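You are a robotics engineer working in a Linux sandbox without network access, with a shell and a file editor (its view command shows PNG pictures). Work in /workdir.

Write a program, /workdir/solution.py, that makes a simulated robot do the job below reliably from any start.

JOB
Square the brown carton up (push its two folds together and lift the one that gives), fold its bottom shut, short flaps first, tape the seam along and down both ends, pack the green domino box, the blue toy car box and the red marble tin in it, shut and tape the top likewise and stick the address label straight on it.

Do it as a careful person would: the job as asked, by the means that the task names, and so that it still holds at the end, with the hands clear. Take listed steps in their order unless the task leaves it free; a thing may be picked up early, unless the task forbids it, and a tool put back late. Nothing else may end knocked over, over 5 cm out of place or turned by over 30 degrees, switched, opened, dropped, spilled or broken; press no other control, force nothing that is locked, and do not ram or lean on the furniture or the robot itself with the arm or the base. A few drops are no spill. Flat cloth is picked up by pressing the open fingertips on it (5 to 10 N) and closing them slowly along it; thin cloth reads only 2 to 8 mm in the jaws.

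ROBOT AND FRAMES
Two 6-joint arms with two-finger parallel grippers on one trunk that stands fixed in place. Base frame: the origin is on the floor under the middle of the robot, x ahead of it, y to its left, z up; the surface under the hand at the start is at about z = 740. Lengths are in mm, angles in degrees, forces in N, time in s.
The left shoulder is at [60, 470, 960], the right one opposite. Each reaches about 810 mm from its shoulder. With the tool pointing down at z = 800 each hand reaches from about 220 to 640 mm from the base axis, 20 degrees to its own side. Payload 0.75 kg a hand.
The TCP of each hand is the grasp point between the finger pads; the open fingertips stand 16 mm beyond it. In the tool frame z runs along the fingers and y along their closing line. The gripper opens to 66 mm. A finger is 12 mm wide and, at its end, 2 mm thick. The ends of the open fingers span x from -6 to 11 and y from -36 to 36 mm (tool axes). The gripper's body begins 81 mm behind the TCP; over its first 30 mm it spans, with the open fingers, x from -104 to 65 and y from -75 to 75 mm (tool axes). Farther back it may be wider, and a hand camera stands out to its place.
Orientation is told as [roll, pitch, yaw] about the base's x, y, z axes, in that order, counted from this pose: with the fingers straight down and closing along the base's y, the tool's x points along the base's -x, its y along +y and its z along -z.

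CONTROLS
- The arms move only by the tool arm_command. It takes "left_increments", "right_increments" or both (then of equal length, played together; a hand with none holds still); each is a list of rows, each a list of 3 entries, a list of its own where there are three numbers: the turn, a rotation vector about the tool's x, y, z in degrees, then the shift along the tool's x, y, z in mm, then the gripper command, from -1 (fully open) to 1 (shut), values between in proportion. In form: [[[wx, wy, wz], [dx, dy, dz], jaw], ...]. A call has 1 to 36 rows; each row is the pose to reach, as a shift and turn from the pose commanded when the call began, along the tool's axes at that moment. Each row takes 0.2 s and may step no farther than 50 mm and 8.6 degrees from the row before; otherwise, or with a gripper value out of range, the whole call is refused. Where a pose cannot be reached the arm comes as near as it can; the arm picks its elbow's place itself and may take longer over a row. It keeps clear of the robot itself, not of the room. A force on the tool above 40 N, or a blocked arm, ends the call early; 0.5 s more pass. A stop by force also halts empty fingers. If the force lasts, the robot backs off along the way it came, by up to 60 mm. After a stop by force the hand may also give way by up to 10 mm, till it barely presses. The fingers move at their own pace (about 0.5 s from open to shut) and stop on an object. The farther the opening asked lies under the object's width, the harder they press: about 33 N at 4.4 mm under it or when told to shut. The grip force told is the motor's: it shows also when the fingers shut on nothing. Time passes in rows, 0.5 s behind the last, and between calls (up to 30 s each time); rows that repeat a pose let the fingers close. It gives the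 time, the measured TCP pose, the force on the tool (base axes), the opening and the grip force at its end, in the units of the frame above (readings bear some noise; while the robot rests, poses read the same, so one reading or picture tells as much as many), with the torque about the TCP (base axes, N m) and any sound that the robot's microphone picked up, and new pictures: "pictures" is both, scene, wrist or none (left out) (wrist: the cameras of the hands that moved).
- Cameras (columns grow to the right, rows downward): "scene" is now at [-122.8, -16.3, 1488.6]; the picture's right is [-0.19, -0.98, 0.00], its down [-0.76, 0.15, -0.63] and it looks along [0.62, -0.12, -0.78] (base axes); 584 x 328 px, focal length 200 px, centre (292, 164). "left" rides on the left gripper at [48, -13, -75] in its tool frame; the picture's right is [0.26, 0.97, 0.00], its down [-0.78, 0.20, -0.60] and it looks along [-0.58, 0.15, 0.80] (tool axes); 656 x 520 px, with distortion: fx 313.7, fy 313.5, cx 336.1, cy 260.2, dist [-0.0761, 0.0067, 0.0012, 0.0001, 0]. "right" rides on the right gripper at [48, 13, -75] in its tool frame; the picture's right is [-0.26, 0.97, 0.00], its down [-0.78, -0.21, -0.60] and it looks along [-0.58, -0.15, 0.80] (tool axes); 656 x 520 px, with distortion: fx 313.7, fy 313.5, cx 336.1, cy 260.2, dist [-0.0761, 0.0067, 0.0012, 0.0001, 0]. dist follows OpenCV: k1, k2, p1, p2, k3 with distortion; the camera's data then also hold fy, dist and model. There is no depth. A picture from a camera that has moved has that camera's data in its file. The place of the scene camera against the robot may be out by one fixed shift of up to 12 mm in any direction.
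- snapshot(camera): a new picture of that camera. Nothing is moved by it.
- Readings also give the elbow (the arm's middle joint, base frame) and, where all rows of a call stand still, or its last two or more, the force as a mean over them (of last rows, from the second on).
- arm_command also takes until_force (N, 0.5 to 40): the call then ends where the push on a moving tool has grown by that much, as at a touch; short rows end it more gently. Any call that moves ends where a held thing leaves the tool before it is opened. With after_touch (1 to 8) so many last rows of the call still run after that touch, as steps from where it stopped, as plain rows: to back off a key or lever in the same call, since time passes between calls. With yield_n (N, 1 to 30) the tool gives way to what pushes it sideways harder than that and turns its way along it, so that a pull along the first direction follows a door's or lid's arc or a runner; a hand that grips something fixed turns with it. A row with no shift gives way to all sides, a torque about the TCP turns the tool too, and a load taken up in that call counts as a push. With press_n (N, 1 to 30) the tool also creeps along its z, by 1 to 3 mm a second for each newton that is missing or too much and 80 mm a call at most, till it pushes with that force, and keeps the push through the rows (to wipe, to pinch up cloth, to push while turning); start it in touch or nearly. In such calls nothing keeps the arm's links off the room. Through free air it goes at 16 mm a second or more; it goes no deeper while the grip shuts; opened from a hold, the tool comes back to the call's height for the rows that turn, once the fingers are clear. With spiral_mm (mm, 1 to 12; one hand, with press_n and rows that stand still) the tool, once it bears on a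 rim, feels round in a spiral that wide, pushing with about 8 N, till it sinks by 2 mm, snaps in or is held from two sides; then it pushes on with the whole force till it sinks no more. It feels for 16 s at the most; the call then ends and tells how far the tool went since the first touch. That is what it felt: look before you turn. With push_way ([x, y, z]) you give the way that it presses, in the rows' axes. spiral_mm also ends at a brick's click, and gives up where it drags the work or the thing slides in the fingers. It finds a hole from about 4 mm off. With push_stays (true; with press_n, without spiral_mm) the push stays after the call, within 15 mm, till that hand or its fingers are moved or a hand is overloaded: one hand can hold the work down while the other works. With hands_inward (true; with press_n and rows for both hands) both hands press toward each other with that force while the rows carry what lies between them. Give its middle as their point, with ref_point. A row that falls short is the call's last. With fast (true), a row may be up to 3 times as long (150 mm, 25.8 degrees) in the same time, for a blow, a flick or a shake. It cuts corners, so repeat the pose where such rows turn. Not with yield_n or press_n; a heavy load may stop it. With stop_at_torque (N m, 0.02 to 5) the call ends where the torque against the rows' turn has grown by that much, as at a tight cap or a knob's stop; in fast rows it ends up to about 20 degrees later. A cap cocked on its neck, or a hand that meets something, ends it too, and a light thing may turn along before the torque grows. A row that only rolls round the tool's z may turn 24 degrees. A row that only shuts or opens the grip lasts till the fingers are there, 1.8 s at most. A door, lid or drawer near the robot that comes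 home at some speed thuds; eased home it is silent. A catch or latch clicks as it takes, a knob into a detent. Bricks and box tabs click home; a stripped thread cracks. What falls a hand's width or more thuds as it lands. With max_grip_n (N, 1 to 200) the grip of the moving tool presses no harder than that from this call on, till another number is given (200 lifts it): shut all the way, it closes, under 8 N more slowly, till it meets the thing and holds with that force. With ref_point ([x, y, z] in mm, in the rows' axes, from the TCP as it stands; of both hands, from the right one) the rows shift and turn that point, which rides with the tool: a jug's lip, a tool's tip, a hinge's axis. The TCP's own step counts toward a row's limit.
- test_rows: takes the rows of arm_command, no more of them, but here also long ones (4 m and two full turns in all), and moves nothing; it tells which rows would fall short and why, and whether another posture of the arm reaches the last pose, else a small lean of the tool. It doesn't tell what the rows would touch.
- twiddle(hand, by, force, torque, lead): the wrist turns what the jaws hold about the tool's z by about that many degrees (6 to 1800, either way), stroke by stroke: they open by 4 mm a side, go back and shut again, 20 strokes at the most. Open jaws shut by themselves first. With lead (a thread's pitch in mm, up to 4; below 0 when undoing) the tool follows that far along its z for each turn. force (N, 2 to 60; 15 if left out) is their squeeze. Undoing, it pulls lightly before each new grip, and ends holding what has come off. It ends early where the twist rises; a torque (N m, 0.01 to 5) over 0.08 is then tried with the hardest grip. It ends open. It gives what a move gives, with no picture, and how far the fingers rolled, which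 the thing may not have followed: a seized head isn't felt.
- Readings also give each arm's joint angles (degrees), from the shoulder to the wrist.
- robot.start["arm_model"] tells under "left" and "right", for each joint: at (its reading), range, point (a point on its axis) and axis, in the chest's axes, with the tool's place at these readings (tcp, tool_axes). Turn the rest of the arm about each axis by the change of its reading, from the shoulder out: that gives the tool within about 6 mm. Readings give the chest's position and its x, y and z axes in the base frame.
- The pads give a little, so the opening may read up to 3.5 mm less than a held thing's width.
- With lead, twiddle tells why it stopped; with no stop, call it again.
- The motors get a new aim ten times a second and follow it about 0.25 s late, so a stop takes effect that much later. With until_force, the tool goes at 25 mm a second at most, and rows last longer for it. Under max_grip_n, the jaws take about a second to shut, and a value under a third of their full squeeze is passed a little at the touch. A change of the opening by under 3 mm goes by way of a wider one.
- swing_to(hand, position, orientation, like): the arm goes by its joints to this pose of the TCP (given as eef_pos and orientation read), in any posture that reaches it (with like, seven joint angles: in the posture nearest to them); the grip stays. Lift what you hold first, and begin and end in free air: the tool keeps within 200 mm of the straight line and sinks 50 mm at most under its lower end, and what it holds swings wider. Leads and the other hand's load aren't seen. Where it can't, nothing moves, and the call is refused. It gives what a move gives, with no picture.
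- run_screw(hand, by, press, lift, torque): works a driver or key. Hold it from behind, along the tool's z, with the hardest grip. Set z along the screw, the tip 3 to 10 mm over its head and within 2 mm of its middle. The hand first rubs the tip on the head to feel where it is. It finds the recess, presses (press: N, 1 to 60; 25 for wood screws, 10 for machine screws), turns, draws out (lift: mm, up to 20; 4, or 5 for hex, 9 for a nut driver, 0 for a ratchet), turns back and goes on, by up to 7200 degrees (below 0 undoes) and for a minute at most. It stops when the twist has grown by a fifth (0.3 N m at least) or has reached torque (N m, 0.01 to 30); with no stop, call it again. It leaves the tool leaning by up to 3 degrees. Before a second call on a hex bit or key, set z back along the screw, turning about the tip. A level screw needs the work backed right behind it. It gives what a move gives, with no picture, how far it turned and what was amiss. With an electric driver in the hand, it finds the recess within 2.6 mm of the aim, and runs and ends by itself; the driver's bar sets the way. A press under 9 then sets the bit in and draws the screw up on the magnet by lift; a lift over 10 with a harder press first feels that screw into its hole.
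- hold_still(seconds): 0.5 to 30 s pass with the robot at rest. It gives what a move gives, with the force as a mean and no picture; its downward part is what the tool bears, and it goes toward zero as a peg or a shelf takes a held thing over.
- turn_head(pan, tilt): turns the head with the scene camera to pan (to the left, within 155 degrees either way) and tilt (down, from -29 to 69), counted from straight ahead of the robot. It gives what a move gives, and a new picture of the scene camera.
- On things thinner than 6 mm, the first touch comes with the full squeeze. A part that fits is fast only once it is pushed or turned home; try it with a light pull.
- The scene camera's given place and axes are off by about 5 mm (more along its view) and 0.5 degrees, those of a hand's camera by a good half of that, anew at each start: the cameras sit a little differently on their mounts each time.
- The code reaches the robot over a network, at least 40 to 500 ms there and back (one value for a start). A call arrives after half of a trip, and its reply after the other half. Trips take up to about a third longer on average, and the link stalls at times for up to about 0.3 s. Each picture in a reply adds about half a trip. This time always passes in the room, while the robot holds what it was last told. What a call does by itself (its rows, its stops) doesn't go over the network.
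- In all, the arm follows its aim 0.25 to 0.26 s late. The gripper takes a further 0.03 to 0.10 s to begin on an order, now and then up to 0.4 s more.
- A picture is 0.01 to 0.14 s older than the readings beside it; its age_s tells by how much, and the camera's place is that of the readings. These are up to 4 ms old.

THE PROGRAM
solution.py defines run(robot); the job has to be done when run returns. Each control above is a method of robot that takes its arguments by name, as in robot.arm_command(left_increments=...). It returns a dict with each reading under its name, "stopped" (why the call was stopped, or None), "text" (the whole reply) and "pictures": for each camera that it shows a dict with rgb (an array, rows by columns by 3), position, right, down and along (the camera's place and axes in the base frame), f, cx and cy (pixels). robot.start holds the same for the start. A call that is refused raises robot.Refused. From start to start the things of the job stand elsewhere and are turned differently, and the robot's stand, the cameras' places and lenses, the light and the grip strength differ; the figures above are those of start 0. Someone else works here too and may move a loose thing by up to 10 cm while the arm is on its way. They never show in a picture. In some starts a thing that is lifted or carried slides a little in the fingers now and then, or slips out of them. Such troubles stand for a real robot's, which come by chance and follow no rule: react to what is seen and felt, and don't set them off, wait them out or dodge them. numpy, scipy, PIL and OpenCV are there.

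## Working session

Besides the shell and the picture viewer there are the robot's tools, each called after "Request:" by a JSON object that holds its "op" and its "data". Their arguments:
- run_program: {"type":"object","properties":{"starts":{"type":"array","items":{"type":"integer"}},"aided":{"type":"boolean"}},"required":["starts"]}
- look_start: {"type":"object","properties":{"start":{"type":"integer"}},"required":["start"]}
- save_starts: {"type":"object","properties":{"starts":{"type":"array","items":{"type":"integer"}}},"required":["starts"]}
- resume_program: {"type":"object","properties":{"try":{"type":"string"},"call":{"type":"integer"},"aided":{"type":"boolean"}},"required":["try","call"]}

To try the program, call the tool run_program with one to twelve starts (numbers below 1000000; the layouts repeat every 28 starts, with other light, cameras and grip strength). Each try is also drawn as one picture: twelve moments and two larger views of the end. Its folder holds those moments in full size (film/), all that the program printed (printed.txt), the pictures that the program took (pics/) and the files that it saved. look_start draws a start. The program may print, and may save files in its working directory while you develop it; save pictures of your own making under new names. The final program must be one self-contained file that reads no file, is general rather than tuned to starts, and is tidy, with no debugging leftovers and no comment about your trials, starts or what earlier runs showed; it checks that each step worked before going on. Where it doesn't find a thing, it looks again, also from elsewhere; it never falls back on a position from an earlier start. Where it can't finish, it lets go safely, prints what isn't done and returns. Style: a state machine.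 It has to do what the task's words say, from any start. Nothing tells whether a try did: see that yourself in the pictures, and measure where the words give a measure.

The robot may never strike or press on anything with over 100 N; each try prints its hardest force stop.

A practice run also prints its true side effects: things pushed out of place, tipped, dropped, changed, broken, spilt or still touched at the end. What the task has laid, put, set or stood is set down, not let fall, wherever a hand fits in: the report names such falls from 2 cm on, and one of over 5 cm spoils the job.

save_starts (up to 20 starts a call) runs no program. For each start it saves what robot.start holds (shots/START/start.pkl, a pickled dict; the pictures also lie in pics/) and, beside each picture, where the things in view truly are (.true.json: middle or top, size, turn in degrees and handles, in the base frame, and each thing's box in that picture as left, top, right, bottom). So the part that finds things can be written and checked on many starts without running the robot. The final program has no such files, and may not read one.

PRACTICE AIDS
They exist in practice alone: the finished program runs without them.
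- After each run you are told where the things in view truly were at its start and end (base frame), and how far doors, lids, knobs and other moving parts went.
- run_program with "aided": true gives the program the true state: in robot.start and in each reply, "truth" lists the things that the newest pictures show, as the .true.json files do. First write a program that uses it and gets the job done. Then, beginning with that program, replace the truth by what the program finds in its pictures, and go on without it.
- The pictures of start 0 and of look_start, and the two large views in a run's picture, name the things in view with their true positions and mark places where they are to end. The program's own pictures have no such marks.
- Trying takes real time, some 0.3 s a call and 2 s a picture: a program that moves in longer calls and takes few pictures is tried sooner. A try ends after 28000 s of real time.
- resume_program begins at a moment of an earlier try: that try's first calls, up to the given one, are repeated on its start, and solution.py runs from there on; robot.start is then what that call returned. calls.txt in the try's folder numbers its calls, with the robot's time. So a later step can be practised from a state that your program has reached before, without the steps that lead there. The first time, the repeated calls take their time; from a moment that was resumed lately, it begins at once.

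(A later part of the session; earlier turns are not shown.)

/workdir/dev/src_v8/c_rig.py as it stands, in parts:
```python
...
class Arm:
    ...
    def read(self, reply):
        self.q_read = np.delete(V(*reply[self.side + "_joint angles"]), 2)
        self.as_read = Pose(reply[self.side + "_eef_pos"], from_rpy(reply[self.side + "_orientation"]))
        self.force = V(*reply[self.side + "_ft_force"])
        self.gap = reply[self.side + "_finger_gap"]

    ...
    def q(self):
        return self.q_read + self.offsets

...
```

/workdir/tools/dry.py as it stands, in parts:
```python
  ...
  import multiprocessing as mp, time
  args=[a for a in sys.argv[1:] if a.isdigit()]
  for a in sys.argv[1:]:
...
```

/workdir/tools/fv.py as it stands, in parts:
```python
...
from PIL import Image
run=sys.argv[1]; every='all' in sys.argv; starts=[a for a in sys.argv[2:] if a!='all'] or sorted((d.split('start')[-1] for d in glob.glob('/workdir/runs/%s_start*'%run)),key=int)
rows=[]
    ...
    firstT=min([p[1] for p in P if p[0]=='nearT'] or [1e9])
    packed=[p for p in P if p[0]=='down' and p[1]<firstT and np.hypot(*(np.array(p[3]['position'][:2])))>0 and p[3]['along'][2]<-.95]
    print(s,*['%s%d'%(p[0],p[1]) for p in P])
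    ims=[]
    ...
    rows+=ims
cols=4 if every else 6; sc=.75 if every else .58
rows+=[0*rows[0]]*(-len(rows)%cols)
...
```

View /workdir/view/b.png

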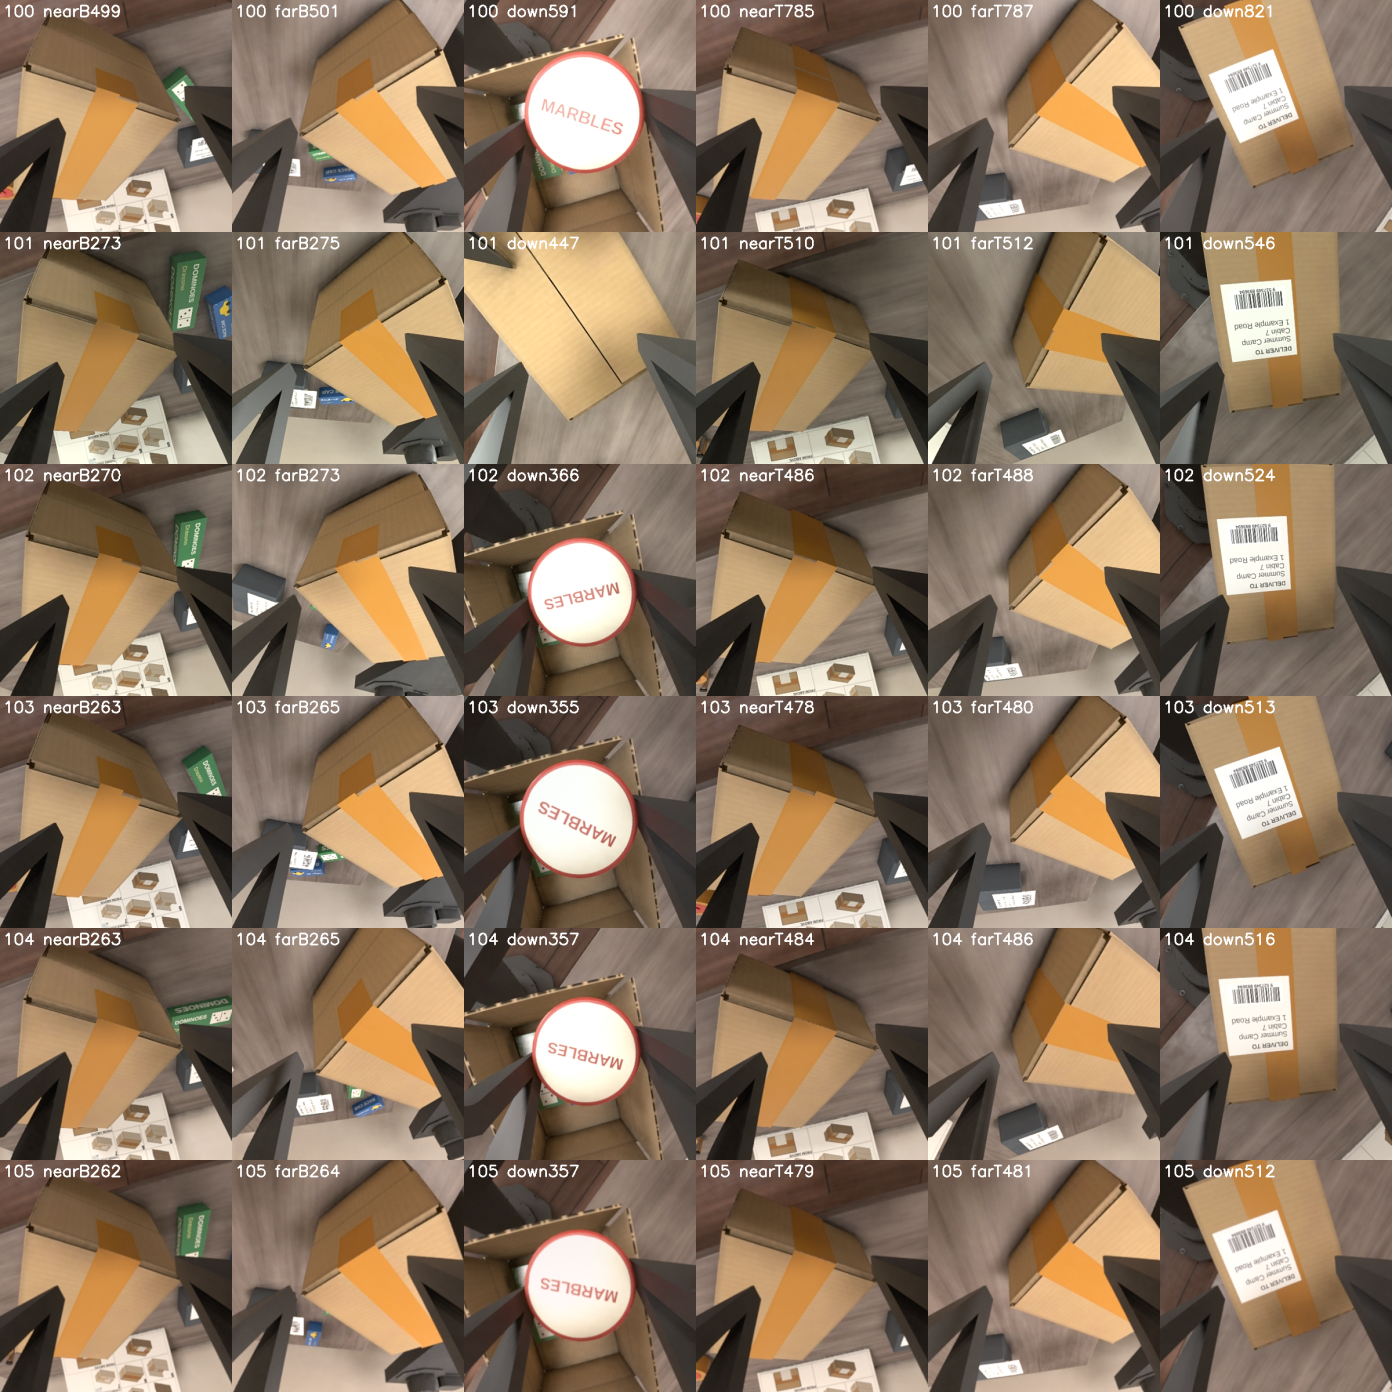

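View /workdir/view/a.png

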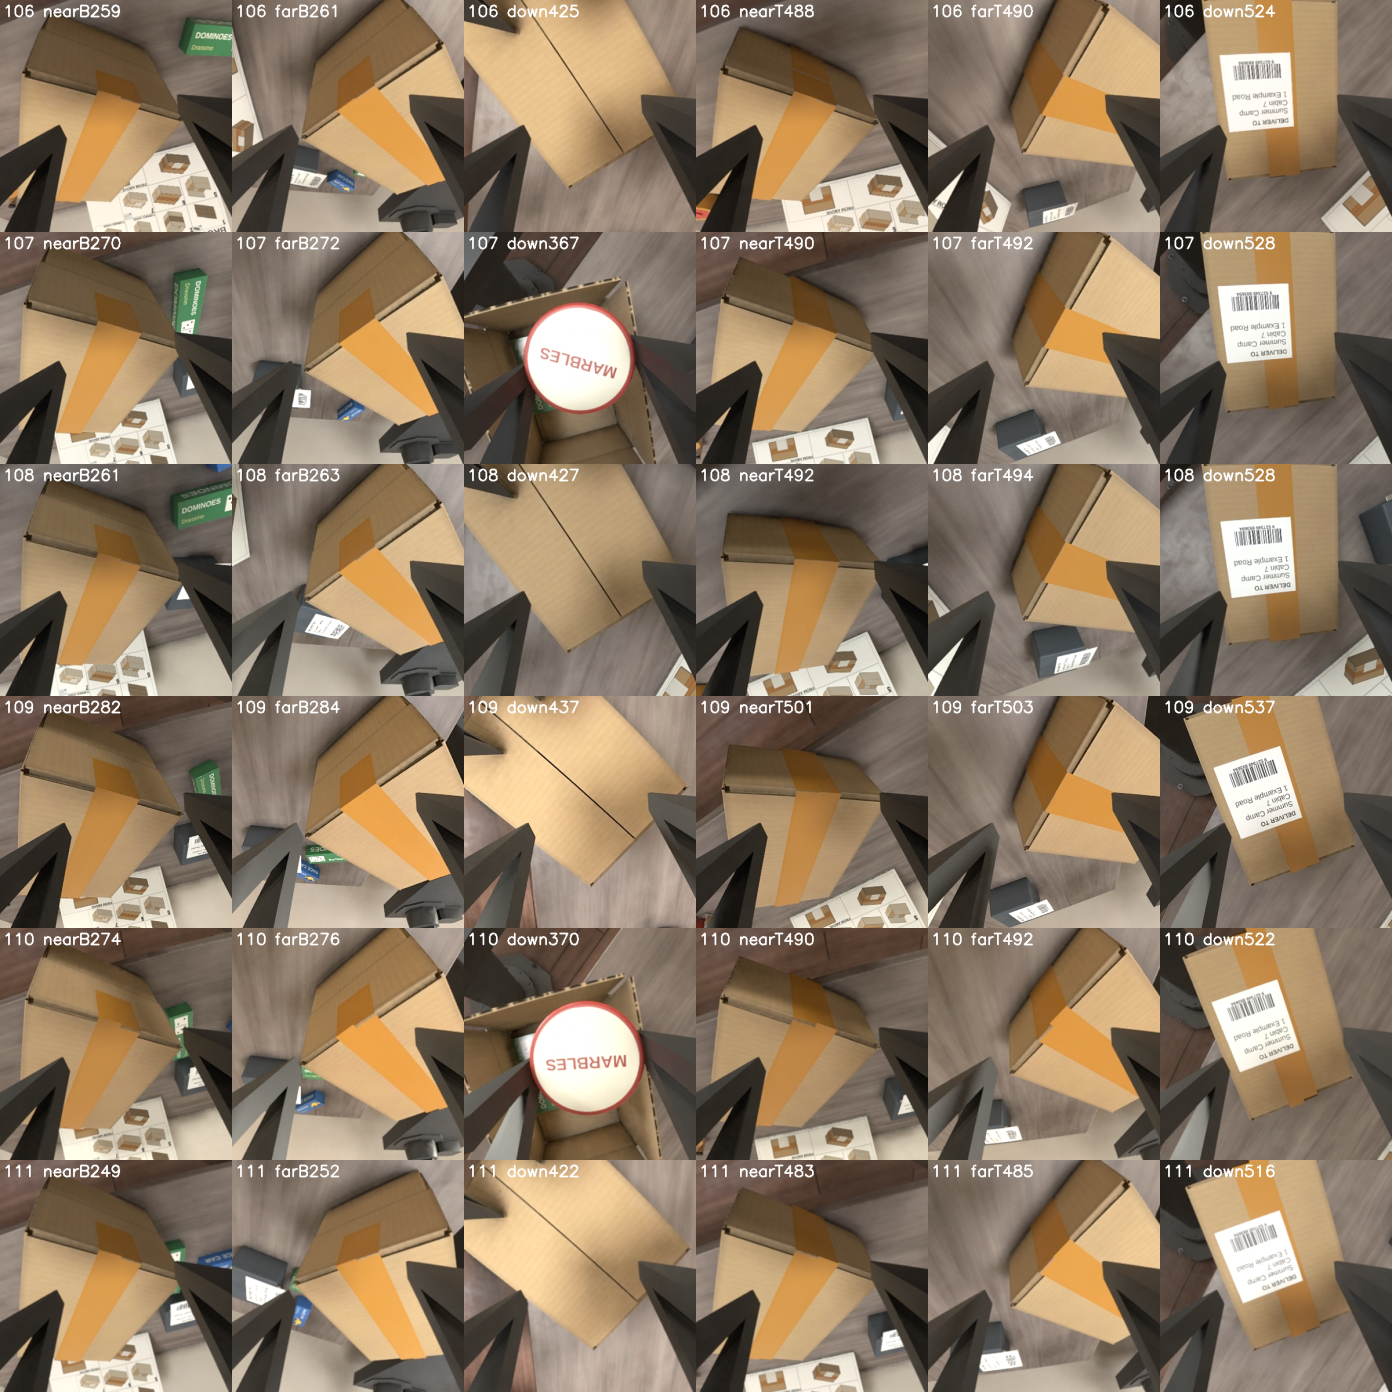

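```bash
cd /workdir && python3 - <<'E'
s=open('tools/fv.py').read()
a=s.index("    packed=["); b=s.index("    print(s")
s=s[:a]+"    D=[p for p in P if p[0]=='down' and p[1]<firstT]; packed=[q for p,q in zip(D,D[1:]) if q[1]-p[1]<24]\n"+s[b:]
s=s.replace("    ims=[]\n","    ims=[]\n    if 'packed' in sys.argv: P=[(('x',)+packed[-1][1:])]\n").replace("every='all' in sys.argv","every='all' in sys.argv or 'packed' in sys.argv").replace("if a!='all'","if a.isdigit()").replace("print(s,*","'v' in sys.argv and print(s,*").replace("sc=.75 if every","sc=.55 if 'packed' in sys.argv else .75 if every")
open('tools/fv.py','w').write(s)
E
python3 tools/fv.py 088 packed
```

```text
(no output)
```

View /workdir/view/a.png

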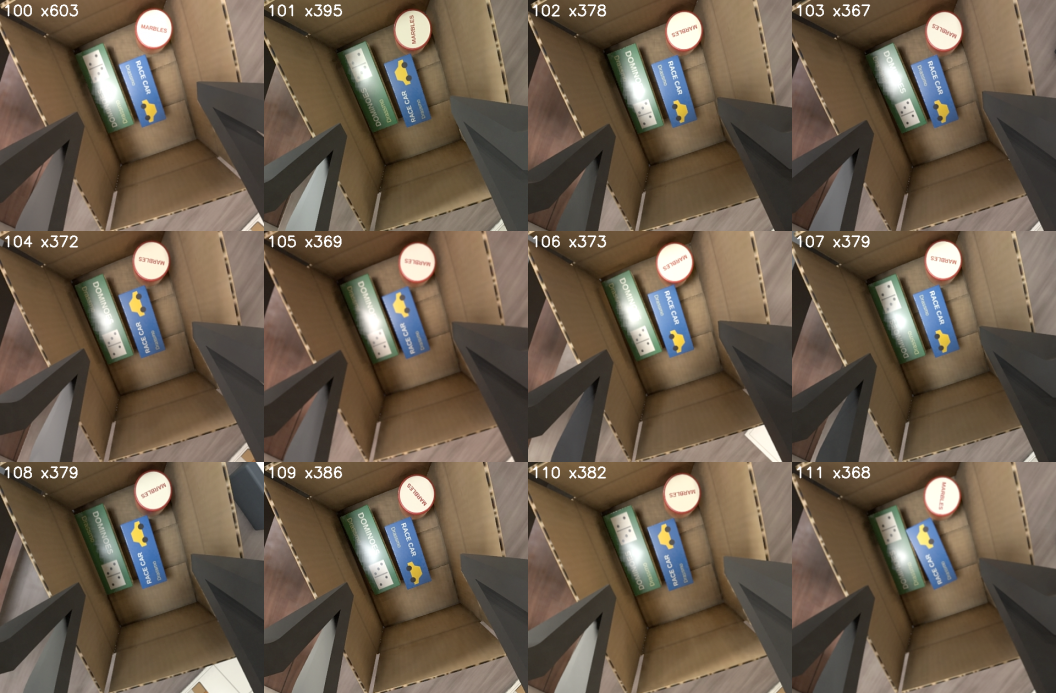

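```bash
cd /workdir && cp solution.py dev/final_088.py && tools/mk
```

```text
built 07:18:56
```

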